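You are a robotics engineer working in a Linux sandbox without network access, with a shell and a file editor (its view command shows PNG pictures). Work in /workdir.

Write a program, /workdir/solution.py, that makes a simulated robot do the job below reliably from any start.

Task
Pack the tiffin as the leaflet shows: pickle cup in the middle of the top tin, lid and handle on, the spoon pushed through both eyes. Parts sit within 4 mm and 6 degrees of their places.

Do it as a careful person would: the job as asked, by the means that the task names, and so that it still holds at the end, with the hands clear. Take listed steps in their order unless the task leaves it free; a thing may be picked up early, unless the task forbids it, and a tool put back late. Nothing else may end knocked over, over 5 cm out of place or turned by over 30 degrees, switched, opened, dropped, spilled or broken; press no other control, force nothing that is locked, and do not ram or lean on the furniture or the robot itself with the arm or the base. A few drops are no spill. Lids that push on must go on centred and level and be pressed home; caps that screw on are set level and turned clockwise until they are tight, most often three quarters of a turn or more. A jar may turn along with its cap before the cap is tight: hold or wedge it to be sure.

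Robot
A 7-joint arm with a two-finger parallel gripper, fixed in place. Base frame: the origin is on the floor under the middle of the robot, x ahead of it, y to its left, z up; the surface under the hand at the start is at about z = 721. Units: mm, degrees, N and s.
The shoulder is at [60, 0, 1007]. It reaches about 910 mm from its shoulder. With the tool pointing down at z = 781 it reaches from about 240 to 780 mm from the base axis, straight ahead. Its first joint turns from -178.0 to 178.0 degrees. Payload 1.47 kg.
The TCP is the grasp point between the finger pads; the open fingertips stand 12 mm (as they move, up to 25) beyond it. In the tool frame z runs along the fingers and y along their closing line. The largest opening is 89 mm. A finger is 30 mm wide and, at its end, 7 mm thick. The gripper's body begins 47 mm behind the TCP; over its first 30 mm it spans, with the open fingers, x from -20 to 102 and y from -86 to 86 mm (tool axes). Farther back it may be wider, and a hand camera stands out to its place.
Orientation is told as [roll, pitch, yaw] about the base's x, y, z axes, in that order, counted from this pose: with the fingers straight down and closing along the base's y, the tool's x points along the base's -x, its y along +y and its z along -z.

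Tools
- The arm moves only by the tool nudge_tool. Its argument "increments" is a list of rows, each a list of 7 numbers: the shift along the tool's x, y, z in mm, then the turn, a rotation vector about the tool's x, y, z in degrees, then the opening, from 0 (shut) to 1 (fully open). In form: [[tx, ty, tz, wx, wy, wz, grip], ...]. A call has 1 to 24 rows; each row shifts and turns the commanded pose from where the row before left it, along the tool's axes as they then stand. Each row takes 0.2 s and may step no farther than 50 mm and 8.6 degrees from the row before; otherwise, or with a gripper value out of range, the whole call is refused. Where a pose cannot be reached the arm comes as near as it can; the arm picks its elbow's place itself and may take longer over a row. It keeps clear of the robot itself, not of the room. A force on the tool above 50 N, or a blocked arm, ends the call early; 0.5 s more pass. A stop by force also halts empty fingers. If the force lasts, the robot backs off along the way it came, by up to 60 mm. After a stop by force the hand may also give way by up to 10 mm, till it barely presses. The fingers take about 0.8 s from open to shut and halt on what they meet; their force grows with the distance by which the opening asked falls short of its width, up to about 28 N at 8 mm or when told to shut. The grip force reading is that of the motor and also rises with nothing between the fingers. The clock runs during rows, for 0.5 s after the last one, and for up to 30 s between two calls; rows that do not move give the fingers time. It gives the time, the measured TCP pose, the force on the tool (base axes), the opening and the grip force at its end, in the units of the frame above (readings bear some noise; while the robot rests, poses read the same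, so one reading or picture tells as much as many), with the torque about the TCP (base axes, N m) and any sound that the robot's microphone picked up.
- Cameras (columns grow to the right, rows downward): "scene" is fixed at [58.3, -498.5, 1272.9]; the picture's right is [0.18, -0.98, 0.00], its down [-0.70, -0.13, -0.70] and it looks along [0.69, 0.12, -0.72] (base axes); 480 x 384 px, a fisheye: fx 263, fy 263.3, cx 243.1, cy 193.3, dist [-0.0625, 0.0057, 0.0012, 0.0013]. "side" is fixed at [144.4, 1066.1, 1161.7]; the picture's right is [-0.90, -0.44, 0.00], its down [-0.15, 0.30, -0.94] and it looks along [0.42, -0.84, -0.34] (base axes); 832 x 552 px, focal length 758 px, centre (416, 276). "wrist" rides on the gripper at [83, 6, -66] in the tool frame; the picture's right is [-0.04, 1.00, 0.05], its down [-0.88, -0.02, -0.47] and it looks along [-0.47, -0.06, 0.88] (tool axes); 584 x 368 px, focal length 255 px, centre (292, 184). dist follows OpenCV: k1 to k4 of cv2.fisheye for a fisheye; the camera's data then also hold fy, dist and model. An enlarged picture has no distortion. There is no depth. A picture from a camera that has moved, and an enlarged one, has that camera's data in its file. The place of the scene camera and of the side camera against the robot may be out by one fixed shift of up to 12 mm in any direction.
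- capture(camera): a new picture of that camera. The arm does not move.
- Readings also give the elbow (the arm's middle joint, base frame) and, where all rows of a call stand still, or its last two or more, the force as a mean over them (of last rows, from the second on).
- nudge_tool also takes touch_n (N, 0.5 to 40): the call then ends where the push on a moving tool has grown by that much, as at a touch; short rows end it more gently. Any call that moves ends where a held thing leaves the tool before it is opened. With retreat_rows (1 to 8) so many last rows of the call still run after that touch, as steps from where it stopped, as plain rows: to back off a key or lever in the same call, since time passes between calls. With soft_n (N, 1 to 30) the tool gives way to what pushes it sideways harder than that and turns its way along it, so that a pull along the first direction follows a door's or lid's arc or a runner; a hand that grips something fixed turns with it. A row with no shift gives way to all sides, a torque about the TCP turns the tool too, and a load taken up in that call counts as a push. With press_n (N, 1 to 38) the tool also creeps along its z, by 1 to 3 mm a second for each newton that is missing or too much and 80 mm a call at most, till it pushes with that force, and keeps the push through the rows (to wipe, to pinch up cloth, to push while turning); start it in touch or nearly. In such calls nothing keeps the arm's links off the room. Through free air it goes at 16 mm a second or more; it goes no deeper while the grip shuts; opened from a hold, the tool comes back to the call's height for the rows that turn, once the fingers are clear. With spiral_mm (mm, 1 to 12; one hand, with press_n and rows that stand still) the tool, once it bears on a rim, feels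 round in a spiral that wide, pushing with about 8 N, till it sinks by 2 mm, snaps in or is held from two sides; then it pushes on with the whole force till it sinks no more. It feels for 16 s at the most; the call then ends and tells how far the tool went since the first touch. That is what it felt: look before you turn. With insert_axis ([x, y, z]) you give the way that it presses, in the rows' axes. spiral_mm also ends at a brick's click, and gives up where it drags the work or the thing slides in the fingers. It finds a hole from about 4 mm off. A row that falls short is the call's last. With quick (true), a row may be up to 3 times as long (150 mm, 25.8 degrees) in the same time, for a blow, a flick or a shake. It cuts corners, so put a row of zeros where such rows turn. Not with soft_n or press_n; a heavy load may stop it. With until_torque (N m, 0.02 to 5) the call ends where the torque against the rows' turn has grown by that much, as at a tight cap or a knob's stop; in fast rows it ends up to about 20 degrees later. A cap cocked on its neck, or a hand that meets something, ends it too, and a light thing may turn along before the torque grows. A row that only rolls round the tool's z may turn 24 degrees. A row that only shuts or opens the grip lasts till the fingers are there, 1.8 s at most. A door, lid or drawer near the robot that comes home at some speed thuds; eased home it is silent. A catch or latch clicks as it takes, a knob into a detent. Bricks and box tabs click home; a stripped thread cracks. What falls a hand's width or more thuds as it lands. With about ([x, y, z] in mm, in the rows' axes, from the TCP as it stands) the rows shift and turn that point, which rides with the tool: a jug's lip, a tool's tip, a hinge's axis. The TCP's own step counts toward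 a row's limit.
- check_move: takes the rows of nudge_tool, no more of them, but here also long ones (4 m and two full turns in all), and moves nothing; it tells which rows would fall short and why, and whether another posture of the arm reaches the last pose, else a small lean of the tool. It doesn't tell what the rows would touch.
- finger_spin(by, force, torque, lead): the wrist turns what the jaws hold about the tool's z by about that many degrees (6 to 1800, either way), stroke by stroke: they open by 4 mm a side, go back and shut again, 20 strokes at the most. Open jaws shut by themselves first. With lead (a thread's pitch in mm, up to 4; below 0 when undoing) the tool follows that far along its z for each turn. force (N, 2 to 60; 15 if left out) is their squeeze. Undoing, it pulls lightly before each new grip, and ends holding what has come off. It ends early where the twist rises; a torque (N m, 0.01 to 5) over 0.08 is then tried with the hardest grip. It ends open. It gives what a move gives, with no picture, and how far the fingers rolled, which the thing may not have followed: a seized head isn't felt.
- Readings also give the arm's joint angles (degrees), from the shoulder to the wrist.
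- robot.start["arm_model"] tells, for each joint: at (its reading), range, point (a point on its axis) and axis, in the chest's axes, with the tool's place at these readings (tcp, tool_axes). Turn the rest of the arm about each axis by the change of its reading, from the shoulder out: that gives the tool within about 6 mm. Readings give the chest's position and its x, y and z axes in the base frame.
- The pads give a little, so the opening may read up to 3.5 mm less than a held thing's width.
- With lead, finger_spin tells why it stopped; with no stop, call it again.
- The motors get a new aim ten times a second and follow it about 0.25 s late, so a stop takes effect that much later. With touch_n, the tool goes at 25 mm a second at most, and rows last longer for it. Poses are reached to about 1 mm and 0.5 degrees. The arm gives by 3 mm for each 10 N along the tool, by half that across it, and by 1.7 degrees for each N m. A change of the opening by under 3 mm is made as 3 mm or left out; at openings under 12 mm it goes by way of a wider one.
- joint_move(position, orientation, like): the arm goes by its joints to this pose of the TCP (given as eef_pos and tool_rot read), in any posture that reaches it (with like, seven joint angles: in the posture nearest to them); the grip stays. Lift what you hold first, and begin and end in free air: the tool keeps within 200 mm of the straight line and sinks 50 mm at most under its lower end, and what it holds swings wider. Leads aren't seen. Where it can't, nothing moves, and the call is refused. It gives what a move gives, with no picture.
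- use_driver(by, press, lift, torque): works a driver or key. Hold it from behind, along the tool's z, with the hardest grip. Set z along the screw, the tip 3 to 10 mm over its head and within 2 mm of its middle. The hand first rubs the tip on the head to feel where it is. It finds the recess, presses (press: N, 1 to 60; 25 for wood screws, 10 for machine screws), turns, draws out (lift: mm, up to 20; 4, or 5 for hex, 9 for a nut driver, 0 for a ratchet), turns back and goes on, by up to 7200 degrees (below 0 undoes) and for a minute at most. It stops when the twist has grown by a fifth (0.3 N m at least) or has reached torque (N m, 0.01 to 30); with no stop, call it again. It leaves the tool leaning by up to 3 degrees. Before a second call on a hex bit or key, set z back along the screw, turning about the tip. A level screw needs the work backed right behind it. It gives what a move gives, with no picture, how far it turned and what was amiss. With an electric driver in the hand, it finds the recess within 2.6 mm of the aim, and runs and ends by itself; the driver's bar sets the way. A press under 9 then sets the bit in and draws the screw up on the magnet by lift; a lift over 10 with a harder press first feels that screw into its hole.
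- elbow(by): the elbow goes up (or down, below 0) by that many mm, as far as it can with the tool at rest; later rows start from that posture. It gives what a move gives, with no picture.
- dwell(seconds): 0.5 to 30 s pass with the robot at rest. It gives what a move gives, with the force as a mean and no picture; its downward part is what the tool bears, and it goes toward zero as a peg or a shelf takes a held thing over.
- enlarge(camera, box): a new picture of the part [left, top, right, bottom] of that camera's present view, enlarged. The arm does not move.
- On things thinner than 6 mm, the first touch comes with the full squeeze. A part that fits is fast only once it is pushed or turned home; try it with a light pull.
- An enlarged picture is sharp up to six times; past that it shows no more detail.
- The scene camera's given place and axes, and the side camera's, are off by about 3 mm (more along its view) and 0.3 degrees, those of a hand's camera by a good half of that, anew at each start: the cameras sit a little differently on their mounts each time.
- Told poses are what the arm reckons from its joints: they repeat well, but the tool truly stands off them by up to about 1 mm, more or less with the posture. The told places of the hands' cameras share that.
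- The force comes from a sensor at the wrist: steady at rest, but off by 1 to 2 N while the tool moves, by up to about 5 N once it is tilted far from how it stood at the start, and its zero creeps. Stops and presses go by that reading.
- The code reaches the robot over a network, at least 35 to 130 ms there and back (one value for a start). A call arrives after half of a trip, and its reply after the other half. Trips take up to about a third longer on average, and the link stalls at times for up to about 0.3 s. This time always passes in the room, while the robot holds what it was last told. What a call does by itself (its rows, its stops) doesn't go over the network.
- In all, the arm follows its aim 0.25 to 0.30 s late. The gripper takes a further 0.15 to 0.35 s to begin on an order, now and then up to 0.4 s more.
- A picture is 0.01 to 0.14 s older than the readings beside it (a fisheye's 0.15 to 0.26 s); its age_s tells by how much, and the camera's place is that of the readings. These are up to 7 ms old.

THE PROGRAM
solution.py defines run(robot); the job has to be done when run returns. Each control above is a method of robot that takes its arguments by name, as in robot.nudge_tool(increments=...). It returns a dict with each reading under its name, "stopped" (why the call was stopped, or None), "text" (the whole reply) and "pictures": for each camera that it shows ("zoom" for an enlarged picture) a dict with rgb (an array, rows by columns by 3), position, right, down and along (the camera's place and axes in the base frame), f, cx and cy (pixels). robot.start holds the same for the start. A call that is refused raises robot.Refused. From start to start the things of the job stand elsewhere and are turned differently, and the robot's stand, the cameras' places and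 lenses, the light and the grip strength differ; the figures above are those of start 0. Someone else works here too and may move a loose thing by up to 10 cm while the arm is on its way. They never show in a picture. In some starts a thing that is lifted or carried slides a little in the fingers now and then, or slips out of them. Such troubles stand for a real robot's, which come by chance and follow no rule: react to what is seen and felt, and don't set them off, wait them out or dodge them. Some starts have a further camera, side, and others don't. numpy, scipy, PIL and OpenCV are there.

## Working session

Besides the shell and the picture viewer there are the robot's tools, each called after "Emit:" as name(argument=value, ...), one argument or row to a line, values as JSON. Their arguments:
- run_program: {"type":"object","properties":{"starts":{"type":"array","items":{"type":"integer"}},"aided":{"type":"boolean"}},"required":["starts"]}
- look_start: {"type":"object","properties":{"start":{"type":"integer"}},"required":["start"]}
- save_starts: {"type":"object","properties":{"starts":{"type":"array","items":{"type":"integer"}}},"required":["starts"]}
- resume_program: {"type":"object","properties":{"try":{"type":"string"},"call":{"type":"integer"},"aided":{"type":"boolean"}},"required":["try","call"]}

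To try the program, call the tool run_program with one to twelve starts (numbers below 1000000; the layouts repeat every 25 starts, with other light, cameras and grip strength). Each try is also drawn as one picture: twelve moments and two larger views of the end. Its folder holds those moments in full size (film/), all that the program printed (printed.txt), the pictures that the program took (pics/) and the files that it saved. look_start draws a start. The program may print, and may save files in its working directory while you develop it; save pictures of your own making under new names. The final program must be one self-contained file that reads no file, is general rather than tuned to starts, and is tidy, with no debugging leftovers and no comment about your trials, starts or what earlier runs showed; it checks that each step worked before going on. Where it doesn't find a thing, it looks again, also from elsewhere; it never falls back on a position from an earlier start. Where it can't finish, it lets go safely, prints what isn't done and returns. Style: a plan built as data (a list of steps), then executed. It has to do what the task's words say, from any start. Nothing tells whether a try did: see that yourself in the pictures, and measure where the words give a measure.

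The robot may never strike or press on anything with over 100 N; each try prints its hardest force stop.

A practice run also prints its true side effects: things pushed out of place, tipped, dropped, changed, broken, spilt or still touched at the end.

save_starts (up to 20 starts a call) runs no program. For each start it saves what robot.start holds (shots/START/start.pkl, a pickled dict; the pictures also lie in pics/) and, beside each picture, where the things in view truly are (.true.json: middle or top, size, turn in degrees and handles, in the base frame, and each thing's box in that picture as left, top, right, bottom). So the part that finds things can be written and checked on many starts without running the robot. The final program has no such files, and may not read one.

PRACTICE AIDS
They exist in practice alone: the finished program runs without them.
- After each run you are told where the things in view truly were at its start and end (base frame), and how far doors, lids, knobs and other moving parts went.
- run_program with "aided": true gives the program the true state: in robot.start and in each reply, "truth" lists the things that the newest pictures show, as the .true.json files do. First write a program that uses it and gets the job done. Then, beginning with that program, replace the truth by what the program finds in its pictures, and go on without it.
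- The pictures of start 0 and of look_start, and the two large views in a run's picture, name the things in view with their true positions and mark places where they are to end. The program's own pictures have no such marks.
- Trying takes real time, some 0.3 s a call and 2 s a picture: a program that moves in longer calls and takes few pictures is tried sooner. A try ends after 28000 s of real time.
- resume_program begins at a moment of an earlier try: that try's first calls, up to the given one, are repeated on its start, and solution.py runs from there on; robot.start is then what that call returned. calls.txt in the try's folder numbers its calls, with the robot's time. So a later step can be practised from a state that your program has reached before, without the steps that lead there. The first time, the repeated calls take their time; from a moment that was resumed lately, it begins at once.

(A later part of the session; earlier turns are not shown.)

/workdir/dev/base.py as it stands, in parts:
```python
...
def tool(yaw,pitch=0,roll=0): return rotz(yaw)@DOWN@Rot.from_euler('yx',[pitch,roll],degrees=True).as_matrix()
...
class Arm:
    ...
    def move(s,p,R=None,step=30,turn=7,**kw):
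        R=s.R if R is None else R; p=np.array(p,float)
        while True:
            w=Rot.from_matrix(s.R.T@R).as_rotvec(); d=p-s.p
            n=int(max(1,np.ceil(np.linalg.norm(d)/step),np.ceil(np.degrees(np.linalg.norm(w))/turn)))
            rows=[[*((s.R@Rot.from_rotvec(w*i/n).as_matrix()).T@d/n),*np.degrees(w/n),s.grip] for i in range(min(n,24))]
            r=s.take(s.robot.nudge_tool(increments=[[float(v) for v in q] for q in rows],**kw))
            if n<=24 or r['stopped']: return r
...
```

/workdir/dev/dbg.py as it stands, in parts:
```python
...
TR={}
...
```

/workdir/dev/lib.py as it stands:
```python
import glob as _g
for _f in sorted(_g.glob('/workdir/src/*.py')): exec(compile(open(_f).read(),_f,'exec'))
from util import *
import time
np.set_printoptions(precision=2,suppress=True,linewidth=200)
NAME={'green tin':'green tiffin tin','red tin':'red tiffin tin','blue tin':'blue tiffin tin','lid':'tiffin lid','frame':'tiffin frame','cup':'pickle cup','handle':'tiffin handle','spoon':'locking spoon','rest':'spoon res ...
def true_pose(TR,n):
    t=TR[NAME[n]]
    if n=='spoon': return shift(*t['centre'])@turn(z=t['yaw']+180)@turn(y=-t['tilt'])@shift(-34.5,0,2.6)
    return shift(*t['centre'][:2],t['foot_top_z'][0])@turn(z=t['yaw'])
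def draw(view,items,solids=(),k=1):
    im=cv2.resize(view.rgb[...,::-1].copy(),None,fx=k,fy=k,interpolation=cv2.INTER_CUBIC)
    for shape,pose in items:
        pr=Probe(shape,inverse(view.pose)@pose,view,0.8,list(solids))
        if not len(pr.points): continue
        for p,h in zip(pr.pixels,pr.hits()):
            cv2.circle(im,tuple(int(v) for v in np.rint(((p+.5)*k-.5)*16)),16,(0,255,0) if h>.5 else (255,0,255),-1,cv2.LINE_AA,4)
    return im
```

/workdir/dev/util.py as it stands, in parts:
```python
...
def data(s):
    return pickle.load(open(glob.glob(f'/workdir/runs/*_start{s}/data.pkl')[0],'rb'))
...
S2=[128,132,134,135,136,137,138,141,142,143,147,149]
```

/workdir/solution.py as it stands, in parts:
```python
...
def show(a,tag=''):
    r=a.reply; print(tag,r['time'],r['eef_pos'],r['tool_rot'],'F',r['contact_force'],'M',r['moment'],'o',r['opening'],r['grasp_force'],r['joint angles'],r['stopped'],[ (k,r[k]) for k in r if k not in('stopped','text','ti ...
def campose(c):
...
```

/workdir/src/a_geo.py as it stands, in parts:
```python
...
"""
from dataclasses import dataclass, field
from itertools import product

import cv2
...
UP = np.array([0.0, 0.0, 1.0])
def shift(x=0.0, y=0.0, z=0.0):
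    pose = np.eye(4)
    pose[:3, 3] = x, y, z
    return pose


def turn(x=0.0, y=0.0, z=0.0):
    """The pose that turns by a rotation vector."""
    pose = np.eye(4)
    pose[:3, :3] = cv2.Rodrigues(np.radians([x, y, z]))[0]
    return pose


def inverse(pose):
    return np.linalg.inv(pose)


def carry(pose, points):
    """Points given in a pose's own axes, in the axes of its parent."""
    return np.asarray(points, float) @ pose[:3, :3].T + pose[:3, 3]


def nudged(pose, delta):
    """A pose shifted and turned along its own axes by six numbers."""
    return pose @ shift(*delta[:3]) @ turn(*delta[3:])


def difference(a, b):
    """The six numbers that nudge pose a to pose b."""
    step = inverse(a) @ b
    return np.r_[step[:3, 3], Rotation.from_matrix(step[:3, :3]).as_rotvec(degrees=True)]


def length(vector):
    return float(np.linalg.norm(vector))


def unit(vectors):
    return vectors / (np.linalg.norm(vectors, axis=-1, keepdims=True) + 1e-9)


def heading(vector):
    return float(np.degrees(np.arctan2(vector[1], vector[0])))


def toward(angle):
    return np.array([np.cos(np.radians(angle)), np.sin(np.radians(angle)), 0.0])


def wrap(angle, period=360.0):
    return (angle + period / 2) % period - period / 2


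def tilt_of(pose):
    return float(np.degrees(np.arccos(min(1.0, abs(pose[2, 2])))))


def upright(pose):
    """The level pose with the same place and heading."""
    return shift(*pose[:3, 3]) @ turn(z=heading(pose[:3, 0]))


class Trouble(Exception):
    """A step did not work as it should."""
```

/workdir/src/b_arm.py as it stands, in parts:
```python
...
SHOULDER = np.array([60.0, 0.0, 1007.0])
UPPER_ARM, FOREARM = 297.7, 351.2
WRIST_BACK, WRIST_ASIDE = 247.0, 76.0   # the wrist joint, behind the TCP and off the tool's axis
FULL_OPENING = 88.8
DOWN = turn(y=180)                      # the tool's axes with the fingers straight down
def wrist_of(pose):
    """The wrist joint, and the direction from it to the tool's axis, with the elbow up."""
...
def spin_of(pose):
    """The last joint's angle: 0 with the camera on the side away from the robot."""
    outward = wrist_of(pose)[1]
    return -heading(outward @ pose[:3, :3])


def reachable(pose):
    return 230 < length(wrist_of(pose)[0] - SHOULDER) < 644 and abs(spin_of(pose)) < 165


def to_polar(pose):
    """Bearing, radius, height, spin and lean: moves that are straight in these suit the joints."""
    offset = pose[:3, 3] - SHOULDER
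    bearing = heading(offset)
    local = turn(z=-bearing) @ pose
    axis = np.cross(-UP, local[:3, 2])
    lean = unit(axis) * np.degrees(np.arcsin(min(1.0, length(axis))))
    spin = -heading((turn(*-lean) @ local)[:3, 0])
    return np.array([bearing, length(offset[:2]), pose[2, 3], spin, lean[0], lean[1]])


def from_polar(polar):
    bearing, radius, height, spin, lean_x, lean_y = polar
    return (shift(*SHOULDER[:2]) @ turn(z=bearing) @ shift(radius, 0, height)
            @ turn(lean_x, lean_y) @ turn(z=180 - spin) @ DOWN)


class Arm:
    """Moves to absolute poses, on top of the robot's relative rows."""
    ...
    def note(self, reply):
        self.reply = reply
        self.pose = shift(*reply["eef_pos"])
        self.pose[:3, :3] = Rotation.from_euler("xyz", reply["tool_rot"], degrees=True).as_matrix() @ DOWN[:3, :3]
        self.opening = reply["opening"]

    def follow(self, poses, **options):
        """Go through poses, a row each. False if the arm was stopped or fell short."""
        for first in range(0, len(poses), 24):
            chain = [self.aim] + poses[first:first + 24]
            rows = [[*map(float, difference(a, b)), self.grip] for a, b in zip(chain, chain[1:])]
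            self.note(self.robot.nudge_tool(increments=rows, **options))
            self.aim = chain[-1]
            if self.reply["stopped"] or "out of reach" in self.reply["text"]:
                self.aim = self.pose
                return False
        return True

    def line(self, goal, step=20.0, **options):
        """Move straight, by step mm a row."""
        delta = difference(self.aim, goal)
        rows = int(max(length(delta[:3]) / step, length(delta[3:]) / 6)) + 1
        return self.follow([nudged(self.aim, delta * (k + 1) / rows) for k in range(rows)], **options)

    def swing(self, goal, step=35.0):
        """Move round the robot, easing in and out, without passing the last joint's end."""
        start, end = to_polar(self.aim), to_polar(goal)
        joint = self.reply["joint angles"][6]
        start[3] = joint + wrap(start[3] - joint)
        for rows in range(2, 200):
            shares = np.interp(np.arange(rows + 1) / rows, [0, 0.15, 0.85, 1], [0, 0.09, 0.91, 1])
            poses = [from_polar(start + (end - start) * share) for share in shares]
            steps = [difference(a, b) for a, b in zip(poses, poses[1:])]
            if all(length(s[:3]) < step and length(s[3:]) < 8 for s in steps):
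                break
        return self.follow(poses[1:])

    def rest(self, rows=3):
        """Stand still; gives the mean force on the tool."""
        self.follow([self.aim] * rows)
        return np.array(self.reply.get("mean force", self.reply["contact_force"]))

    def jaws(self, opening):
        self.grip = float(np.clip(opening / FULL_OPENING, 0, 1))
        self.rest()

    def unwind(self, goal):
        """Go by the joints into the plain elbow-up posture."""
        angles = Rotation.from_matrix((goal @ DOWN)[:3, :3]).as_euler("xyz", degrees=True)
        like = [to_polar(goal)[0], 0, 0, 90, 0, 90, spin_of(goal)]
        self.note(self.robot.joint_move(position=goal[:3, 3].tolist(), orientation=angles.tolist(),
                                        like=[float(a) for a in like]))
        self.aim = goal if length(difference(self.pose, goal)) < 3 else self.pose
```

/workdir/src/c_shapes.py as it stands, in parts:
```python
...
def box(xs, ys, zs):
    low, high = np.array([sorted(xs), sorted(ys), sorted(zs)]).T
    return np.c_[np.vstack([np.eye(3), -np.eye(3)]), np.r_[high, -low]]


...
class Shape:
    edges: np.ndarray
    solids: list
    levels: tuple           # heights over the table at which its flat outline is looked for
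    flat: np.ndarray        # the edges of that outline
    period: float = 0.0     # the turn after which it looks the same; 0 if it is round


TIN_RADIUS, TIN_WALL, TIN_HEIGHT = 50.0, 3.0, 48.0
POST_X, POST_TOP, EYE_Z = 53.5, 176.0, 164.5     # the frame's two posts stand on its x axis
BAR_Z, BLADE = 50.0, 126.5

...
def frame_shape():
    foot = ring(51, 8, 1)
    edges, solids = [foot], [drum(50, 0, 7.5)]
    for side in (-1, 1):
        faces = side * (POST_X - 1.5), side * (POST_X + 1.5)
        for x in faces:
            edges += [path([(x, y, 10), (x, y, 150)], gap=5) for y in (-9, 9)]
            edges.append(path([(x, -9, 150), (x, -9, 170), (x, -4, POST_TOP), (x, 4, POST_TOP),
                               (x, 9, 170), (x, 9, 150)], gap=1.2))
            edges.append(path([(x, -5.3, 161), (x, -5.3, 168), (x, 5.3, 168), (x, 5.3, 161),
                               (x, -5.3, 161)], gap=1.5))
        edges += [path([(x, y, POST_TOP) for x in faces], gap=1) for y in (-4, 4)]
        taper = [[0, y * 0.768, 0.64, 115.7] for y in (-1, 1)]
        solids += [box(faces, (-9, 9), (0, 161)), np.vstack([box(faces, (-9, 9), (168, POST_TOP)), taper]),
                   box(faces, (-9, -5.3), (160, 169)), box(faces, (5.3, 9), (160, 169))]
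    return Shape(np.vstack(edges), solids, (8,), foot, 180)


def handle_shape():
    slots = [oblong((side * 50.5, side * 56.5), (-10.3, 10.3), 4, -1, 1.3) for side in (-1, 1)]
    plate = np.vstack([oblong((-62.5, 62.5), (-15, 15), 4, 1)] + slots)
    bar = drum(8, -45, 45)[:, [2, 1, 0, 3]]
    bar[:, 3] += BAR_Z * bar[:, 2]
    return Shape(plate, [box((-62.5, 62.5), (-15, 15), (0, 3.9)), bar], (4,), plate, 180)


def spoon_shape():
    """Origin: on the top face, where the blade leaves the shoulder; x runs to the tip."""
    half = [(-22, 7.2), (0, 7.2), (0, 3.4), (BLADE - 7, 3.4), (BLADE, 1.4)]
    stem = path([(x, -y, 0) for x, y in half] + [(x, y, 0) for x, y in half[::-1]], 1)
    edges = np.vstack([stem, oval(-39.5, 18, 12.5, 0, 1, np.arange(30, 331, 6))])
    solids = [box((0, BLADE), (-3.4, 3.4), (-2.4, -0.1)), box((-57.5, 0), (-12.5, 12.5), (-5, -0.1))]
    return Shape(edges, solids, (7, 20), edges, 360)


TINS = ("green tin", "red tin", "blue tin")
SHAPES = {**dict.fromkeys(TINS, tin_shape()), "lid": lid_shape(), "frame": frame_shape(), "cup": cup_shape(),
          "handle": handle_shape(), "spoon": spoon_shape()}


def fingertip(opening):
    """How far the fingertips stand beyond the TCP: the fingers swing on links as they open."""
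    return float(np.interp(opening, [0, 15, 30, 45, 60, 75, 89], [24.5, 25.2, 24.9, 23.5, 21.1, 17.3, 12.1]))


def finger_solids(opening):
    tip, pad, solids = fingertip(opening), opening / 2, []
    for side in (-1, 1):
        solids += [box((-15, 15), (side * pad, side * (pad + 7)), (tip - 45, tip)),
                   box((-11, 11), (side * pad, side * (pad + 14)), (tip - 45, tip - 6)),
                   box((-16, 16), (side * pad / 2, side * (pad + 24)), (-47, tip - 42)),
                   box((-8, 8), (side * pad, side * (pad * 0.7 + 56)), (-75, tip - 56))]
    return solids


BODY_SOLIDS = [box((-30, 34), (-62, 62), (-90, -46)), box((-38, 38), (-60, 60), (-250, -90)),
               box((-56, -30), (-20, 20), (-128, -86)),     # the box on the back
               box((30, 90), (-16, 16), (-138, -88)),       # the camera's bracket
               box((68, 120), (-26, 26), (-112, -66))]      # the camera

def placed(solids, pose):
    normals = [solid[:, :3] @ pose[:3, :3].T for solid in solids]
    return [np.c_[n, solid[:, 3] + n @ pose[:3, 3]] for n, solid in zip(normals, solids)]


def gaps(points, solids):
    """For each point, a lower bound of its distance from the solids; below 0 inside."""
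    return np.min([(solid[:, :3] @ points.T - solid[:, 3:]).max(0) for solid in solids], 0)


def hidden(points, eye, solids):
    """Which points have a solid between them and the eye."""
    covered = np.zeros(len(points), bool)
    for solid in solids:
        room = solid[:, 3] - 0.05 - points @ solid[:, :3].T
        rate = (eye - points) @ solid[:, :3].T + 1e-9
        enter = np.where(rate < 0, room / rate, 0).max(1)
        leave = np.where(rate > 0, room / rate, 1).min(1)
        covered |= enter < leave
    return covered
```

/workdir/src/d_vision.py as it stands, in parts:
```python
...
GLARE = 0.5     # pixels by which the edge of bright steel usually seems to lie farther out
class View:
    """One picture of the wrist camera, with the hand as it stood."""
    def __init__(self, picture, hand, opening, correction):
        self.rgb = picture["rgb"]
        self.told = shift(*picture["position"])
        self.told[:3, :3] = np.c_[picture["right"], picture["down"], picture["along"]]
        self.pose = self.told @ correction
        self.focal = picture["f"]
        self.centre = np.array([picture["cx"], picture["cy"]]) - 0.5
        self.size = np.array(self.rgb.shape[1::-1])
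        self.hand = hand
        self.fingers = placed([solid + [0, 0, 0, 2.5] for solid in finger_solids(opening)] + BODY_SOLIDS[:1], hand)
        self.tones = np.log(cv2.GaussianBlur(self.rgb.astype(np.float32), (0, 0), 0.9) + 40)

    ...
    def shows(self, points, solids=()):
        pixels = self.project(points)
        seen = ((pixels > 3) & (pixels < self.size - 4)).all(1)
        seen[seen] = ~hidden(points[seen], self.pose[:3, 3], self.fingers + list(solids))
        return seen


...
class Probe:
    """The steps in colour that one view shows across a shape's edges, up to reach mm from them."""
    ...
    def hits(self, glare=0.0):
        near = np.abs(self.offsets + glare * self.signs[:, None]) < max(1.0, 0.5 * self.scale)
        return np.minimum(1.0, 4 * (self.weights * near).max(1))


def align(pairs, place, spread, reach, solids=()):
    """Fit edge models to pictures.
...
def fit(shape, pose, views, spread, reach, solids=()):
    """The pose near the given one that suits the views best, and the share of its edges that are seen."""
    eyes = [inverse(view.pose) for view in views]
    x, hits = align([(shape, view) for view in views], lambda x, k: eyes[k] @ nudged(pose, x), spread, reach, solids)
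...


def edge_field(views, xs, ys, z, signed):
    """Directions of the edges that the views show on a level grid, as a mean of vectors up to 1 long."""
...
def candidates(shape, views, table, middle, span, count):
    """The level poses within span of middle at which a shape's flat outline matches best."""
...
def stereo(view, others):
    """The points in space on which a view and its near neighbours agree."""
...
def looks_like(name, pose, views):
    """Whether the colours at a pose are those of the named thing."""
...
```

```bash
cd /workdir && cat >> src/d_vision.py <<'E'
def turn_to_posts(pose, views, solids):
    """The frame's pose, turned about its axis to where the views show the posts' upright edges."""
    fence = Shape(np.array([[*(54.2 * toward(angle) + z * UP), *UP, 0]
                            for angle in range(360) for z in range(25, 170, 12)]), [], (), np.zeros(0))
    total, count = np.zeros(180), np.ones(180)
    for view in views:
        probe = Probe(fence, inverse(view.pose) @ pose, view, 1.0, solids)
        if len(probe.points):
            angles = np.rint(np.degrees(np.arctan2(probe.points[:, 1], probe.points[:, 0]))).astype(int) % 180
            total += np.bincount(angles, probe.hits(), 180)
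            count += np.bincount(angles, minlength=180)
    profile = ndimage.gaussian_filter1d(total / count, 1.2, mode="wrap")
    return pose @ turn(z=np.argmax(profile * np.roll(profile, -19)) + 9.5)


def sight_tins(views, table):
    """The tin rims that the views from one place show: (its name or None, pose, eye)."""
    sightings = []
    for score, pose in candidates(SHAPES[TINS[0]], views, table, views[0].hand[:3, 3], 560, 3):
        if score > 0.25:
            names = [name for name in TINS if looks_like(name, pose, views)]
            sightings.append((names[0] if names else None, pose, views[0].pose[:3, 3]))
    return sightings


def cross_sightings(sightings):
    """The poses of the named tins, at the one height at which their lines of sight meet best."""
    sightings = [sighting for sighting in sightings if sighting[0]]
    names = sorted({name for name, _, _ in sightings})
    rows, sides = [], []
    for name, pose, eye in sightings:
        rim = carry(pose, TIN_HEIGHT * UP)
        slope = (eye - rim)[:2] / (eye - rim)[2]
        rows += list(np.c_[np.eye(2, 2 * len(names), 2 * names.index(name)), -slope])
        sides += list(rim[:2] - slope * pose[2, 3])
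    answer = np.linalg.lstsq(np.array(rows), np.array(sides), rcond=None)[0]
    return {name: shift(*answer[2 * k:2 * k + 2], answer[-1]) for k, name in enumerate(names)}


def calibrate(stations, poses):
    """How the camera is off its told place, and the poses, from round things seen from many stations.

    The unknowns: the camera's error, the table's, each thing's, and the arm's at each station.
    """
    names = list(poses)
    seen = [(i, j, view) for i, name in enumerate(names) for j, views in enumerate(stations) for view in views
            if view.shows(carry(poses[name], SHAPES[name].flat[:, :3])).mean() > 0.6]

    def thing(x, i):
        return shift(*x[7 + 2 * i:9 + 2 * i], x[6]) @ poses[names[i]]

    def place(x, k):
        i, j, view = seen[k]
        slack = x[7 + 2 * len(names):].reshape(-1, 6)[j]
        return inverse(nudged(view.pose, x[:6] + slack)) @ thing(x, i)

    spread = [1.5, 1.5, 2, 0.15, 0.15, 0.15, 5] + [5, 5] * len(names) + ([0.2] * 3 + [0.02] * 3) * len(stations)
    x, _ = align([(SHAPES[names[i]], view) for i, _, view in seen], place, spread, 7)
    return nudged(np.eye(4), x[:6]), {name: thing(x, i) for i, name in enumerate(names)}


def search(name, shape, views, table, middle, span, solids):
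    """The best pose for a thing within span of middle, or None."""
    best, found = 0.42, None
    for score, pose in candidates(shape, views, table, middle, span, 4):
        if name == "frame":
            pose = turn_to_posts(pose, views, solids)
        spread = [4, 4, 6, 0.5, 6, 3] if name == "spoon" else [4, 4, 0.1, 0, 0, 3 if shape.period else 0]
        for reach in (6, 3):
            pose, share = fit(shape, pose, views, spread, reach, solids)
        if DEBUG: print('    ', name, round(score, 2), round(share, 2), pose[:3, 3].round(1), looks_like(name, pose, views))
        if score + share > best and looks_like(name, pose, views):
            best, found = score + share, pose
    return found


E
cat > dev/t5.py <<'E'
from lib import *
import lib; lib.DEBUG=True
for s in S2[int(sys.argv[1])::2]:
    d=data(s); TR=d['TR']; t0=time.time(); out=[]
    ST=[[View(p,e['pose'],e['opening'],np.eye(4)) for p in e['tiles']] for e in d['D']]; V=sum(ST,[])
    P=cross_sightings(sum((sight_tins(v,725) for v in ST),[])); C=np.eye(4)
    err=lambda:[ (P[n]-true_pose(TR,n))[:3,3].round(1).tolist() for n in P]
    for it in range(2):
        c,P=calibrate(ST,P); C=C@c
        for v in V: v.pose=v.told@C
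    print(s,'cal',difference(np.eye(4),C),err(),round(time.time()-t0))
    table=P[TINS[0]][2,3]; mid=np.mean([p[:3,3] for p in P.values()],0)
    for n in ('lid','frame','cup','handle','spoon'):
        sol=sum((placed(SHAPES[m].solids,p) for m,p in P.items()),[])
        p=search(n,SHAPES[n],V,table,mid,450,sol)
        if p is None: out.append(n+' NONE'); continue
        P[n]=p; e=difference(true_pose(TR,n),p); e[5]=wrap(e[5],SHAPES[n].period or .001); out.append(n+' '+str(e[[0,1,2,4,5] if n=='spoon' else [0,1,5]].round(1)))
    print(s,*out,round(time.time()-t0)); pickle.dump((C,P),open(f'v/cal{s}.pkl','wb'))
E
export OMP_NUM_THREADS=1 OPENBLAS_NUM_THREADS=1; python3 dev/t5.py 0 > v/o0 & python3 dev/t5.py 1 > v/o1; wait; cat v/o0 v/o1 | grep -v '^ ' | sort -s -k2,2 ; cat v/o0 v/o1 | grep '^ ' | awk '{k=$1; if(k!=p){printf "\n%s",k}; p=k; printf " %s/%s%s",$2,$3,($NF=="True"?"":"x")}' | sort -s -k1,1 | cut -d' ' -f1-4 | paste - - -
```

```text
128 cal [-1.73 -0.37  1.75  0.04  0.12 -0.02] [[-0.7, 1.3, -1.3], [0.2, 0.1, -1.3], [-0.2, 0.6, -1.3]] 3
134 cal [ 0.29  0.52  7.17  0.09  0.05 -0.07] [[0.0, -0.3, -1.3], [0.2, -0.2, -1.3], [-0.4, -0.2, -1.3]] 3
136 cal [-1.68 -0.25  0.06  0.11  0.1  -0.18] [[0.3, 0.0, 0.5], [-0.1, -0.3, 0.5], [-0.1, 0.3, 0.5]] 3
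138 cal [-0.49 -1.79  2.57  0.24 -0.11  0.01] [[-0.2, -0.7, -1.2], [-0.6, -0.2, -1.2], [-0.4, -1.0, -1.2]] 3
142 cal [-2.32 -0.61  0.62  0.07  0.04  0.01] [[0.7, 0.3, -0.1], [0.4, 0.4, -0.1], [-0.4, 0.3, -0.1]] 3
147 cal [-1.44  0.96  3.01  0.09  0.05  0.09] [[-1.5, 1.5, -1.8], [-0.8, 1.6, -1.8], [-0.4, 1.2, -1.8]] 3
132 cal [-2.21  0.89  2.11 -0.03 -0.1   0.12] [[0.9, 0.5, 0.4], [1.0, 0.4, 0.4], [1.1, 0.5, 0.4]] 3
135 cal [-1.84  0.68 -0.88  0.07 -0.11  0.23] [[-0.2, -0.5, -0.7], [0.1, -0.6, -0.7], [1.2, -0.5, -0.7]] 3
137 cal [-1.44  1.32  3.74  0.06  0.01  0.16] [[-0.3, 0.2, -0.6], [-0.6, 0.0, -0.6], [0.3, 0.3, -0.6]] 3
141 cal [-2.62 -0.53  0.31 -0.03  0.1   0.03] [[0.4, 0.9, -0.1], [0.2, 0.7, -0.1], [-1.1, 0.4, -0.1]] 3
143 cal [-1.18 -0.65  2.52 -0.02  0.15  0.16] [[-0.8, 0.9, -1.0], [-0.7, 0.5, -1.0], [-0.9, 0.3, -1.0]] 3
149 cal [-4.03  0.27  5.88  0.05  0.07 -0.17] [[-0.6, 1.7, -0.3], [-0.0, 1.1, -0.3], [0.2, 1.0, -0.3]] 3
128 lid [ 0.4  0.2 -0. ] frame [-0.1 -0.5 19.9] cup [ 0.4 -0.7 -0. ] handle [ 1.1  0.8 -0.1] spoon [-0.6  0.7 -1.   0.2 -0.4] 24
134 lid [-0.6 -0.6  0. ] frame [ 0.5  0.1 -0.1] cup [-0.5  0.2  0. ] handle [ 0.3  0.  -0.1] spoon [ 0.  -0.7 -1.1  0.3 -0.2] 24
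136 lid [-0.  -0.1  0. ] frame [-0.3  0.4  0.2] cup [-0.1  0.2 -0. ] handle [-0.5 -0.4 -0. ] spoon [ 0.1 -0.3  0.7  0.8  0.1] 24
138 lid [-0.7 -1.2  0. ] frame [ 0.7 -0.5 -0.3] cup [0.7 0.2 0. ] handle [-0.9  0.3  0.2] spoon [-0.4 -0.1  2.   4.   0.5] 23
142 lid [-0.2  0.6  0. ] frame [-0.5 -0.  -0.2] cup [ 0.6  0.8 -0. ] handle [-0.4  0.2 -0.3] spoon [-0.3  0.9 -0.7  0.2 -0.5] 24
147 lid [-1.2 -0.1 -0. ] frame [-0.4 -1.  -0. ] cup [-0.6  1.3  0. ] handle [-0.5 -1.6  0.3] spoon [-0.4  1.9  0.1  1.6 -0.3] 24
132 lid [0.5 1.3 0. ] frame [0.2 0.8 0.1] cup [-0.7 -0.3 -0. ] handle [ 0.4  1.  -0.1] spoon [-0.1 -0.7 -0.2  0.  -0.5] 24
135 lid [ 0.9 -0.9  0. ] frame [0.6 1.  0.3] cup [-0.8 -1.   0. ] handle [-0.5 -1.   0.2] spoon [-0.7 -0.6 -1.1  0.3 -0.5] 25
137 lid [-0.3 -0.   0. ] frame [ 0.4 -0.1 -0.2] cup [0.4 0.1 0. ] handle [ 0.2  0.1 -0.4] spoon [0.  0.2 1.4 2.2 0.1] 24
141 lid [-0.5  0.6  0. ] frame [-0.6  0.7  0.4] cup [-1.1  0.3 -0. ] handle [-0.9  0.9  0.4] spoon [ 0.5  0.1 -0.1  0.   0. ] 23
143 lid [-0.2  0.7  0. ] frame [-0.3 -0.1  0.5] cup [-0.6  0.2  0. ] handle [ 0.  -0.6  0.3] spoon [-0.2  0.5 -0.6  0.4 -0.5] 25
149 lid [-0.8 -0.9 -0. ] frame [ 0.8  1.5 -0.1] cup [-1.6 -0.3  0. ] handle [-1.1 -0.2  0.3] spoon [ 0.9  0.6 -0.2  0.2  0.2] 24
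	cup 0.43/0.89 0.12/0.0x 0.11/0.13x	cup 0.49/0.93 0.11/0.21x 0.1/0.0
cup 0.51/0.97 0.13/0.0x 0.12/0.0x	cup 0.49/0.85 0.11/0.33x 0.1/0.21x	cup 0.41/0.87 0.11/0.0 0.1/0.19x
cup 0.54/0.92 0.1/0.19x 0.1/0.16x	cup 0.45/0.9 0.1/0.21x 0.1/0.21x	cup 0.49/0.9 0.11/0.0x 0.1/0.0x
cup 0.49/0.93 0.1/0.0x 0.1/0.0x	cup 0.41/0.85 0.14/0.0x 0.13/0.21x	cup 0.56/0.98 0.11/0.0 0.11/0.0x
cup 0.42/0.88 0.11/0.0 0.11/0.16x	frame 0.74/0.3 0.67/0.41 0.19/0.12	frame 0.78/0.22 0.69/0.76 0.2/0.11
frame 0.87/0.26 0.74/0.72 0.29/0.16	frame 0.77/0.25 0.67/0.78 0.18/0.19	frame 0.66/0.21 0.66/0.65 0.16/0.17
frame 0.82/0.25 0.7/0.67 0.23/0.26	frame 0.77/0.27 0.76/0.78 0.17/0.21	frame 0.77/0.27 0.74/0.78 0.16/0.19
frame 0.83/0.23 0.69/0.67 0.21/0.17	frame 0.82/0.25 0.74/0.74 0.26/0.29	frame 0.88/0.22 0.73/0.71 0.31/0.15
frame 0.72/0.2 0.62/0.73 0.18/0.24	handle 0.49/0.85 0.27/0.53 0.24/0.36	handle 0.64/0.95 0.47/0.95 0.37/0.56
handle 0.7/0.93 0.4/0.53 0.31/0.58	handle 0.61/0.92 0.32/0.5 0.25/0.34	handle 0.57/0.89 0.33/0.54 0.31/0.55
handle 0.68/0.91 0.43/0.54 0.25/0.35	handle 0.61/0.94 0.35/0.59 0.25/0.42	handle 0.61/0.89 0.37/0.58 0.24/0.25
handle 0.61/0.86 0.39/0.57 0.27/0.87	handle 0.58/0.92 0.33/0.57 0.27/0.35	handle 0.59/0.89 0.35/0.53 0.26/0.4
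handle 0.52/0.93 0.31/0.58 0.24/0.31	lid 0.73/0.82 0.45/0.65x 0.21/0.13x	lid 0.78/0.83 0.49/0.65x 0.21/0.11x
lid 0.88/0.8 0.51/0.6x 0.33/0.37x	lid 0.76/0.82 0.46/0.58x 0.19/0.1	lid 0.68/0.79 0.51/0.6x 0.18/0.12x
lid 0.84/0.86 0.5/0.57x 0.23/0.17x	lid 0.82/0.83 0.62/0.6x 0.19/0.16x	lid 0.82/0.86 0.53/0.61x 0.18/0.11x
lid 0.83/0.87 0.52/0.59x 0.2/0.1x	lid 0.83/0.84 0.52/0.58x 0.26/0.15x	lid 0.88/0.87 0.49/0.61x 0.32/0.71x
lid 0.74/0.88 0.45/0.54x 0.17/0.12x	spoon 0.78/0.95 0.61/0.95 0.49/0.53	spoon 0.79/0.96 0.57/0.96 0.5/0.63
spoon 0.65/0.97 0.56/0.97 0.49/0.43	spoon 0.62/0.91 0.49/0.91 0.45/0.49	spoon 0.78/0.95 0.57/0.95 0.49/0.61
spoon 0.57/0.93 0.5/0.93 0.5/0.47	spoon 0.8/0.98 0.57/0.98 0.53/0.57	spoon 0.7/0.95 0.56/0.95 0.48/0.63
spoon 0.68/0.96 0.57/0.96 0.49/0.5	spoon 0.82/0.97 0.61/0.97 0.51/0.72	spoon 0.86/0.95 0.68/0.95 0.52/0.69
spoon 0.75/0.96 0.57/0.6 0.5/0.96		
```

```bash
cd /workdir && python3 - <<'E'
s=open('src/b_arm.py').read()
a=s.index('def reachable'); b=s.index('def to_polar')
s=s[:a]+'''def stretch_of(pose):
    return length(wrist_of(pose)[0] - SHOULDER)


def strain(pose):
    """How awkward a pose is for the arm."""
    stretch, spin = stretch_of(pose), abs(spin_of(pose))
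    if not 200 < stretch < FULL_STRETCH or spin > 163:
        return np.inf
    return 0.3 * max(0, stretch - 620, 280 - stretch) + 0.01 * spin + 0.1 * max(0, spin - 130) + 0.3 * tilt_of(pose)


def within_reach(pose):
    """The pose, drawn toward the robot as far as is needed to reach it."""
    for _ in range(100):
        if stretch_of(pose) > FULL_STRETCH:
            pose = shift(*-3 * toward(heading(pose[:3, 3] - SHOULDER))) @ pose
    return pose


def forearm_points(pose):
    """Points on the underside and the flanks of the wrist and the forearm."""
    wrist = wrist_of(pose)[0]
    stretch, back = length(SHOULDER - wrist), unit(SHOULDER - wrist)
    bend = np.arccos(np.clip((stretch ** 2 + FOREARM ** 2 - UPPER_ARM ** 2) / (2 * stretch * FOREARM), -1, 1))
    aside = unit(np.cross(back, UP))
    along = np.cos(bend) * back + np.sin(bend) * np.cross(aside, back)
    spine = np.vstack([np.linspace(carry(pose, -WRIST_BACK * UP), wrist, 8), np.linspace(wrist, wrist + 250 * along, 25)])
    return np.vstack([spine + 52 * (np.sin(angle) * aside - np.cos(angle) * UP) for angle in np.linspace(-1.6, 1.6, 15)])


'''+s[b:]
s=s.replace("FULL_OPENING = 88.8","FULL_STRETCH = 644.0                    # from the shoulder to the wrist joint\nFULL_OPENING = 88.8")
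a=s.index('    def follow'); b=s.index('    def unwind')
s=s[:a]+'''    def follow(self, poses, **options):
        """Go through poses, a row each. False if a touch that was asked for ended the move."""
        for first in range(0, len(poses), 24):
            chain = [self.aim] + poses[first:first + 24]
            rows = [[*difference(a, b).round(4).tolist(), self.grip] for a, b in zip(chain, chain[1:])]
            self.note(self.robot.nudge_tool(increments=rows, **options))
            self.aim = chain[-1]
            stop = self.reply["stopped"] or ("out of reach" if "out of reach" in self.reply["text"] else None)
            if stop:
                self.aim = self.pose
                if "as was asked" in stop:
                    return False
                raise Trouble(stop)
        return True

    def line(self, goal, step=20.0, **options):
        """Move straight, by step mm a row."""
        delta = difference(self.aim, goal)
        rows = int(max(length(delta[:3]) / step, length(delta[3:]) / 6)) + 1
        return self.follow([nudged(self.aim, delta * (k + 1) / rows) for k in range(rows)] + [goal], **options)

    def way(self, start, goal):
        """Poses that lead round the robot, easing in and out, without passing the last joint's end."""
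        start, end = to_polar(start), to_polar(goal)
        joint = self.reply["joint angles"][6]
        start[3] = joint + wrap(start[3] - joint)
        for rows in range(2, 200):
            shares = np.interp(np.arange(rows + 1) / rows, [0, 0.15, 0.85, 1], [0, 0.09, 0.91, 1])
            poses = [from_polar(start + (end - start) * share) for share in shares]
            steps = [difference(a, b) for a, b in zip(poses, poses[1:])]
            if all(length(step[:3]) < 35 and length(step[3:]) < 8 for step in steps):
                break
        return poses[1:] + [goal]

    def swing(self, goal):
        self.follow(self.way(self.aim, goal))

    def rest(self, pose=None):
        """Stand still, after a small step to pose if one is given; gives the force on the tool."""
        self.follow([self.aim if pose is None else pose] * 4)
        return np.array(self.reply.get("mean force", self.reply["contact_force"]))

    def feel(self, goal, limit, careful=8.0, stride=1.2):
        """Go straight to goal, unless a push of limit N is met: gives that push, else None.

        The force is only exact at rest, so the last careful mm, and what follows any hint of a
        touch, are taken in strides with a rest after each.
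        """
        zero, strides = self.rest(), 0
        while True:
            delta = difference(self.aim, goal)
            left = length(delta[:3])
            if left < 0.05:
                return None
            if strides <= 0 and left > careful + stride:
                if not self.line(nudged(self.aim, delta * (1 - careful / left)), step=4, touch_n=max(limit, 2.0)):
                    strides = 3 + limit / stride
                continue
            strides -= 1
            push = self.rest(nudged(self.aim, delta * min(1.0, stride / left, 5 / (length(delta[3:]) + 1e-6)))) - zero
            if length(push) > limit:
                return push

    def jaws(self, opening):
        self.grip = float(np.clip(opening / FULL_OPENING, 0, 1))
        self.rest()

'''+s[b:]
open('src/b_arm.py','w').write(s)

s=open('src/c_shapes.py').read()
a=s.index('def finger_solids'); b=s.index('def placed')
s=s[:a]+'''def finger_boxes(opening):
    tip, pad, boxes = fingertip(opening), opening / 2, []
    for side in (-1, 1):
        boxes += [((-15, 15), (side * pad, side * (pad + 7)), (tip - 45, tip)),
                  ((-11, 11), (side * pad, side * (pad + 14)), (tip - 45, tip - 6)),
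                  ((-16, 16), (side * pad / 2, side * (pad + 24)), (-47, tip - 42)),
                  ((-8, 8), (side * pad, side * (pad * 0.7 + 56)), (-75, tip - 56))]
    return boxes


BODY_BOXES = [((-30, 34), (-62, 62), (-90, -46)), ((-38, 38), (-60, 60), (-250, -90)),
              ((-56, -30), (-20, 20), (-128, -86)),     # the box on the back
              ((30, 90), (-16, 16), (-138, -88)),       # the camera's bracket
              ((68, 124), (-28, 28), (-112, -64))]      # the camera


@lru_cache(None)
def hand_points(opening):
    """Points that fill the hand, in the tool's axes."""
    return np.array([point for xs, ys, zs in finger_boxes(opening) + BODY_BOXES
                     for point in product(np.linspace(*xs, int(np.ptp(xs) / 8) + 2),
                                          np.linspace(*ys, int(np.ptp(ys) / 8) + 2), np.linspace(*zs, 3))])


'''+s[b:]
a=s.index('def gaps'); b=s.index('def hidden'); s=s[:a]+s[b:]
s=s.replace('''    period: float = 0.0     # the turn after which it looks the same; 0 if it is round
''','''    period: float = 0.0     # the turn after which it looks the same; 0 if it is round
    proof: float = 0.55     # the share of its edges that must be matched to take it as seen
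''')
s=s.replace("(8,), foot, 180)","(8,), foot, 180, 0.45)").replace("(4,), plate, 180)","(4,), plate, 180, 0.66)").replace("(7, 20), edges, 360)","(7, 20), edges, 360, 0.76)")
open('src/c_shapes.py','w').write(s)

s=open('src/a_geo.py').read()
s=s.replace("from dataclasses import dataclass, field\n","from dataclasses import dataclass\nfrom functools import lru_cache\n")
open('src/a_geo.py','w').write(s)

s=open('src/d_vision.py').read()
s=s.replace("placed([solid + [0, 0, 0, 2.5] for solid in finger_solids(opening)] + BODY_SOLIDS[:1], hand)","placed([box(*sides) + [0, 0, 0, 1.5] for sides in finger_boxes(opening) + BODY_BOXES[:1]], hand)")
s=s.replace('''def turn_to_posts(pose, views, solids):
    """The frame's pose, turned about its axis to where the views show the posts' upright edges."""''','''def turned_to_posts(pose, views, solids):
    """The frame's pose, turned about its axis to the places where the views hint at the posts' edges."""''')
s=s.replace('''    return pose @ turn(z=np.argmax(profile * np.roll(profile, -19)) + 9.5)''','''    pairs = profile * np.roll(profile, -19)
    peaks = np.argsort(-pairs * (pairs == ndimage.maximum_filter1d(pairs, 9, mode="wrap")))[:4]
    return [pose @ turn(z=peak + 9.5) for peak in peaks]''')
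a=s.index('def search(')
s=s[:a]+'''def refit(name, shape, pose, views, solids, reach=6):
    """A standing or lying thing's pose near the given one, and the share of its edges that are matched."""
    spread = [4, 4, 6, 0.5, 6, 3] if name == "spoon" else [4, 4, 0.15, 0, 0, 3 if shape.period else 0]
    for within in (reach, 2.5):
        pose, share = fit(shape, pose, views, spread, within, solids)
    return pose, share


def search(name, shape, views, floor, middle, span, solids):
    """The best pose for a thing at the height floor and within span of middle, or None."""
    best, found = 0, None
    options = candidates(shape, views, floor, middle, span, 4)
    for score, start in options:
        if score < max(0.15, 0.6 * options[0][0]):
            break
        for pose in turned_to_posts(start, views, solids) if name == "frame" else [start]:
            pose, share = refit(name, shape, pose, views, solids)
            log('    search', name, score, share, pose[:3, 3], looks_like(name, pose, views))
            if share > shape.proof and score + share > best and looks_like(name, pose, views):
                best, found = score + share, pose
    return found


class Camera:
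    """The wrist camera."""

    def __init__(self, robot, arm):
        self.robot, self.arm = robot, arm
        self.correction = np.eye(4)
        self.plain = self.shoot()
        self.mount = inverse(arm.pose) @ self.plain.told

    def shoot(self, middle=None, zoom=1.0):
        if middle is None:
            picture = self.robot.capture(camera="wrist")["pictures"]["wrist"]
        else:
            extent = np.rint(self.plain.size / zoom)
            corner = np.clip(np.rint(middle - extent / 2), 0, self.plain.size - extent)
            part = np.r_[corner, corner + extent].astype(int).tolist()
            picture = self.robot.enlarge(camera="wrist", box=part)["pictures"]["zoom"]
        return View(picture, self.arm.pose, self.arm.opening, self.correction)

    def quarters(self):
        """The whole view, as four enlarged pictures."""
        return [self.shoot(self.plain.size * corner, 1.88) for corner in product((0, 1), repeat=2)]

    def close_up(self, points, margin=10.0):
        """An enlarged picture of points and so many mm round them."""
        local = carry(inverse(self.arm.pose @ self.mount @ self.correction), points)
        pixels, border = self.plain.pixels(local), margin * self.plain.focal / max(local[:, 2].mean(), 50)
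        low, high = np.clip([pixels.min(0) - border, pixels.max(0) + border], 0, self.plain.size)
        return self.shoot((low + high) / 2, np.clip((self.plain.size / (high - low + 1)).min(), 1.05, 6))


'''
open('src/d_vision.py','w').write(s)
E
cat > src/e_world.py <<'E'
# ---------------------------------------------------------------- the table and what is on it

CELL, MAP_HALF = 2.5, 1100.0
MAP_AXIS = np.arange(-MAP_HALF, MAP_HALF, CELL) + CELL / 2


def cells_of(points):
    return tuple(np.clip((points[..., k] + MAP_HALF) / CELL, 0, len(MAP_AXIS) - 1).astype(int) for k in (0, 1))


def widened(grid, margin):
    return cv2.dilate(grid, cv2.getStructuringElement(cv2.MORPH_ELLIPSE, (2 * round(margin / CELL) + 1,) * 2))


def solid_heights(things):
    """A map of the tops of things, given as (shape, pose); 0 where there is none."""
    heights = np.zeros((len(MAP_AXIS),) * 2, np.float32)
    for shape, pose in things:
        rows, columns = (slice(max(0, cell - 56), cell + 56) for cell in cells_of(pose[:3, 3]))
        x, y = MAP_AXIS[rows, None, None], MAP_AXIS[None, columns, None]
        for solid in placed(shape.solids, pose):
            tops = (solid[:, 3] + CELL / 2 - x * solid[:, 0] - y * solid[:, 1]) / np.maximum(solid[:, 2], 1e-4)
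            heights[rows, columns] = np.maximum(heights[rows, columns], tops[..., solid[:, 2] > -0.01].min(2))
    return heights


def clutter_heights(clouds, table, known):
    """A map of the tall things that point clouds show away from the known things."""
    levels = table + np.arange(50, 331, 10)
    sides = np.arange(-MAP_HALF, MAP_HALF + 1, 4 * CELL)
    counts = [np.histogramdd(cloud, [sides, sides, levels])[0] for cloud in clouds]
    votes = sum(ndimage.maximum_filter(count, 3) >= 3 for count in counts)
    filled = (sum(counts) >= 4) & (votes >= 2) | (sum(counts) >= 15) & (levels[1:] > table + 200)
    heights = np.kron((filled * levels[1:]).max(2), np.ones((4, 4))).astype(np.float32)
    heights[(widened(known, 22) > 0) & (heights < table + 260)] = 0
    return heights


class Terrain:
    """Judges how well the hand keeps clear of a map of heights."""

    def __init__(self, heights):
        self.layers = [(widened(heights, margin) + margin, weight) for margin, weight in ((3, 30), (10, 4), (25, 0.7))]

    def cost(self, hand, opening):
        effort = strain(hand)
        if effort == np.inf:
            return effort
        points = np.vstack([carry(hand, hand_points(opening)), forearm_points(hand)])
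        cells = cells_of(points)
        return effort + sum(weight * np.log1p((points[:, 2] < layer[cells]).sum()) for layer, weight in self.layers)

    def lift(self, points):
        """How far points have to rise to be well clear."""
        return max(0.0, float((self.layers[-1][0][cells_of(points)] - points[:, 2]).max()))


class World:
    """Where things are believed to be."""

    def __init__(self):
        self.table = 725.0      # only a first guess, till the survey measures it
        self.poses = {}         # the frame and all loose things
        self.packed = {}        # for what is in the frame, its pose in the frame's axes
        self.held, self.hold = None, None       # what is in the hand, and its pose in the tool's axes
        self.clutter = solid_heights([])
        self.area = np.zeros((0, 2))            # the corners of a stretch that is known to be table

    def shape(self, name):
        """A thing's shape; the frame's takes in what has been packed."""
        frame = SHAPES["frame"]
        if name != "frame" or not self.packed:
            return SHAPES[name]
        top = [other for other in self.packed if other in (*TINS, "lid")][-1]
        rim = SHAPES[top].flat + np.eye(7)[2] * self.packed[top][2, 3]
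        solids = [solid for other, pose in self.packed.items() for solid in placed(SHAPES[other].solids, pose)]
        return Shape(np.vstack([rim, POSTS]), frame.solids + solids, (rim[0, 2],), rim, frame.period, frame.proof)

    def solids(self, hand, but):
        """What may hide the named thing."""
        poses = {**self.poses, self.held: hand @ self.hold} if self.held else self.poses
        return [solid for name, pose in poses.items() if name != but for solid in placed(self.shape(name).solids, pose)]

    def heights(self, but=None):
        things = [(self.shape(name), upright(pose)) for name, pose in self.poses.items() if name not in (but, self.held)]
        return np.maximum(self.clutter, solid_heights(things))


E
python3 - <<'E'
s=open('/workdir/src/c_shapes.py').read()
s=s.replace('''"spoon": spoon_shape()}
''','''"spoon": spoon_shape()}
POSTS = SHAPES["frame"].edges[len(SHAPES["frame"].flat):]
''')
open('/workdir/src/c_shapes.py','w').write(s)
E
cat > src/f_skills.py <<'E'
# ---------------------------------------------------------------- grips


@dataclass(frozen=True)
class Grip:
    point: tuple            # where the fingertips go, in the thing's axes
    width: float            # the opening that it reads when held
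    gape: float             # the opening to come and go with
    leans: tuple            # the angles by which the hand may lean about its closing line
    squeeze: float = 0.0    # the opening to ask for
    short: float = 4.0      # how far above their point the fingertips may stop

    def hand(self, lean, half_turn=0):
        """The hand's pose in the thing's axes; a leaning finger is raised for its lower corner."""
        return (shift(*self.point) @ shift(z=10 * abs(np.sin(np.radians(lean)))) @ turn(z=180 + half_turn)
                @ turn(y=lean) @ DOWN @ shift(z=-fingertip(self.width)))


LEANS = (0, 4, -4, 8, -8, 15, -15, 22, -22, 29, -29, 36, -36, 43, -43)
GRIPS = {**dict.fromkeys(TINS, Grip((0, TIN_RADIUS - 2.5, 32), 5.0, 26, LEANS)),
         "cup": Grip((0, 0, 8), 38.3, 56, LEANS, squeeze=34),
         "lid": Grip((0, 0, 11.5), 25.5, 46, LEANS),
         "handle": Grip((0, 0, BAR_Z - 14), 15.5, 38, LEANS)}
SPOON_GRIP = Grip((-7, 0, -6.5), 14.8, 28, (6, 12, 18), short=4.5)
SPOON_LIFTS = [Grip((x, 0, -8), 6.8, 17, (0, 10, -10, 20, -20)) for x in (24, 50, 76, 100)]
SPOON_FLAT = shift(z=5.2) @ turn(y=1.3)     # how the spoon lies on a table
CRAMPED = 30.0                              # a cost from which on a thing is better put down and gripped anew


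def turns_of(name):
    """The turns about its axis that make no difference to a thing."""
    return [turn(z=angle) for angle in np.arange(0, 360, SHAPES[name].period or 10)]


def cheapest(options):
    """The option, a tuple that begins with its cost, that costs least."""
    best = min(options, key=lambda option: option[0])
    if best[0] == np.inf:
        raise Trouble("it is out of the arm's reach")
    return best


# ---------------------------------------------------------------- skills

# Polar poses (see to_polar) from which the table is surveyed, with bearings counted from the work's.
STATIONS = [(0, 460, 1130, 0, 0, -30), (-22, 540, 1120, 0, 0, -36), (0, 640, 1130, 0, 0, -52),
            (22, 540, 1120, 0, 0, -36), (10, 540, 1080, -90, 0, 0), (-10, 500, 1080, 90, 0, 0),
            (0, 420, 1080, 155, 0, 0)]
WIGGLES = [np.zeros(3)] + [radius * toward(angle) for radius in (1.3, 2.6) for angle in (0, 180, 60, 240, 120, 300)]


class Packer:
    def __init__(self, robot):
        self.arm = Arm(robot)
        self.camera = Camera(robot, self.arm)
        self.world = World()
        self.failed = []        # hand poses at which a grip did not work

    # -------------------------------- getting about

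    def outline(self, hand):
        """Points on the hand and on what it holds."""
        points = carry(hand, hand_points(round(self.arm.opening, -1)))
        if not self.world.held:
            return points
        edges = SHAPES[self.world.held].edges[:, :3]
        return np.vstack([points, carry(hand @ self.world.hold, edges * [1, 1, 0])])

    def above(self, hand, room=22.0):
        """The hand, raised till it and its load are over the height of the posts."""
        return shift(z=max(0.0, self.world.table + POST_TOP + room - self.outline(hand)[:, 2].min())) @ hand

    def rise(self):
        goal = within_reach(self.above(self.arm.aim))
        if goal[2, 3] > self.arm.aim[2, 3] + 1:
            self.arm.line(goal, step=14)

    def travel(self, hand):
        """Go over everything to a place above the given pose."""
        self.rise()
        goal, terrain = within_reach(self.above(hand)), Terrain(self.world.clutter)
        lift = max(terrain.lift(self.outline(pose)) for pose in self.arm.way(self.arm.aim, goal))
        log('  travel lift', lift)
        if lift:
            self.arm.line(within_reach(shift(z=lift) @ self.arm.aim))
        self.arm.swing(within_reach(shift(z=lift) @ goal))
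        if lift:
            self.arm.line(goal)

    # -------------------------------- looking

    def survey(self, step):
        """Find the things and the table, map the clutter and learn how the camera really sits."""
        arm, camera, world = self.arm, self.camera, self.world
        arm.line(within_reach(shift(z=STATIONS[0][2] - arm.aim[2, 3]) @ arm.aim), step=35)
        bearing = self.bearing_of_work()
        stations, triples = [], []
        for station in STATIONS:
            hand = from_polar(np.add(station, np.eye(6)[0] * bearing))
            triples.append([])
            for aside in (-35 * toward(heading(hand[:3, 0])), 35 * hand[:3, 1], np.zeros(3)):
                arm.swing(shift(*aside) @ hand)
                triples[-1].append(camera.shoot())
            stations.append(camera.quarters())
        views = sum(stations, [])
        sightings = [seen for station in stations for seen in sight_tins(station, world.table) if seen[0]]
        if len(sightings) < 5:
            raise Trouble("the tins are not to be seen")
        world.poses = cross_sightings(sightings)
        for _ in range(3):
            correction, world.poses = calibrate(stations, world.poses)
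            camera.correction = camera.correction @ correction
            for view in views + sum(triples, []):
                view.pose = view.told @ camera.correction
        middle = np.mean([pose[:3, 3] for pose in world.poses.values()], 0)
        world.table = middle[2]
        log('  camera', difference(np.eye(4), camera.correction), 'table', world.table)
        for name, shape in SHAPES.items():
            if name not in world.poses:
                pose = search(name, shape, views, world.table, middle, 480, world.solids(arm.pose, name))
                if pose is not None:
                    world.poses[name] = pose
        clouds = [stereo(triple[2], triple[:2]) for triple in triples]
        known = solid_heights([(SHAPES[name], upright(pose)) for name, pose in world.poses.items()])
        world.clutter = clutter_heights(clouds, world.table, known)
        for name in SHAPES:
            if name not in world.poses:
                self.seek(name, middle)
        world.area = np.vstack([carry(pose, SHAPES[name].flat[:, :3])[:, :2] for name, pose in world.poses.items()])
        log_world(self)

    def bearing_of_work(self):
        first = to_polar(self.arm.aim)[0]
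        self.arm.unwind(from_polar((first, *STATIONS[0][1:])))
        for offset in (0, -45, 45, -90, 90):
            self.arm.swing(from_polar((np.clip(first + offset, -140, 140), *STATIONS[0][1:])))
            sightings = sight_tins(self.camera.quarters(), self.world.table)
            if sightings:
                bearing = heading(np.mean([pose[:3, 3] for _, pose, _ in sightings], 0) - SHOULDER)
                self.arm.swing(from_polar((bearing, *STATIONS[0][1:])))
                sightings += sight_tins(self.camera.quarters(), self.world.table)
                bearings = [heading(pose[:3, 3] - SHOULDER) for _, pose, _ in sightings]
                return (min(bearings) + max(bearings)) / 2
        raise Trouble("the tins are not to be seen")

    def overlook(self, point, aside=0.0):
        """Pictures from straight over a point, or from so many degrees round the robot."""
        bearing, radius = to_polar(shift(*point) @ DOWN)[:2]
        self.travel(from_polar((bearing + aside, np.clip(radius - 40, 400, 680), self.world.table + 330, 0, 0, -28)))
        return self.camera.quarters()

    def seek(self, name, near):
        """Look for a thing that is not where it was thought to be, from more and more places."""
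        world, views = self.world, []
        for asides, span in (((-8, 8), 220), ((28,), 450), ((-28,), 450)):
            for aside in asides:
                views = views[-4:] + self.overlook(near, aside)
            pose = search(name, world.shape(name), views, world.table, near, span, world.solids(self.arm.pose, name))
            if pose is not None:
                world.poses[name] = pose
                return
        raise Trouble(f"the {name} is not to be seen")

    def close_ups(self, name, pose):
        points = self.world.shape(name).flat[:, :3]
        parts = [points]
        if name == "frame":
            parts += [POSTS[(POSTS[:, 2] > 140) & (POSTS[:, 0] * side > 0), :3] for side in (-1, 1)]
        if name == "spoon":
            parts = [points[points[:, 0] < 30], points[points[:, 0] > 30]]
        return [self.camera.close_up(carry(pose, part)) for part in parts]

    def from_both_sides(self, name):
        """Close-ups of a thing from its left and its right, with the hand turned as it is."""
        pose, views, start = self.world.poses[name], [], self.arm.aim
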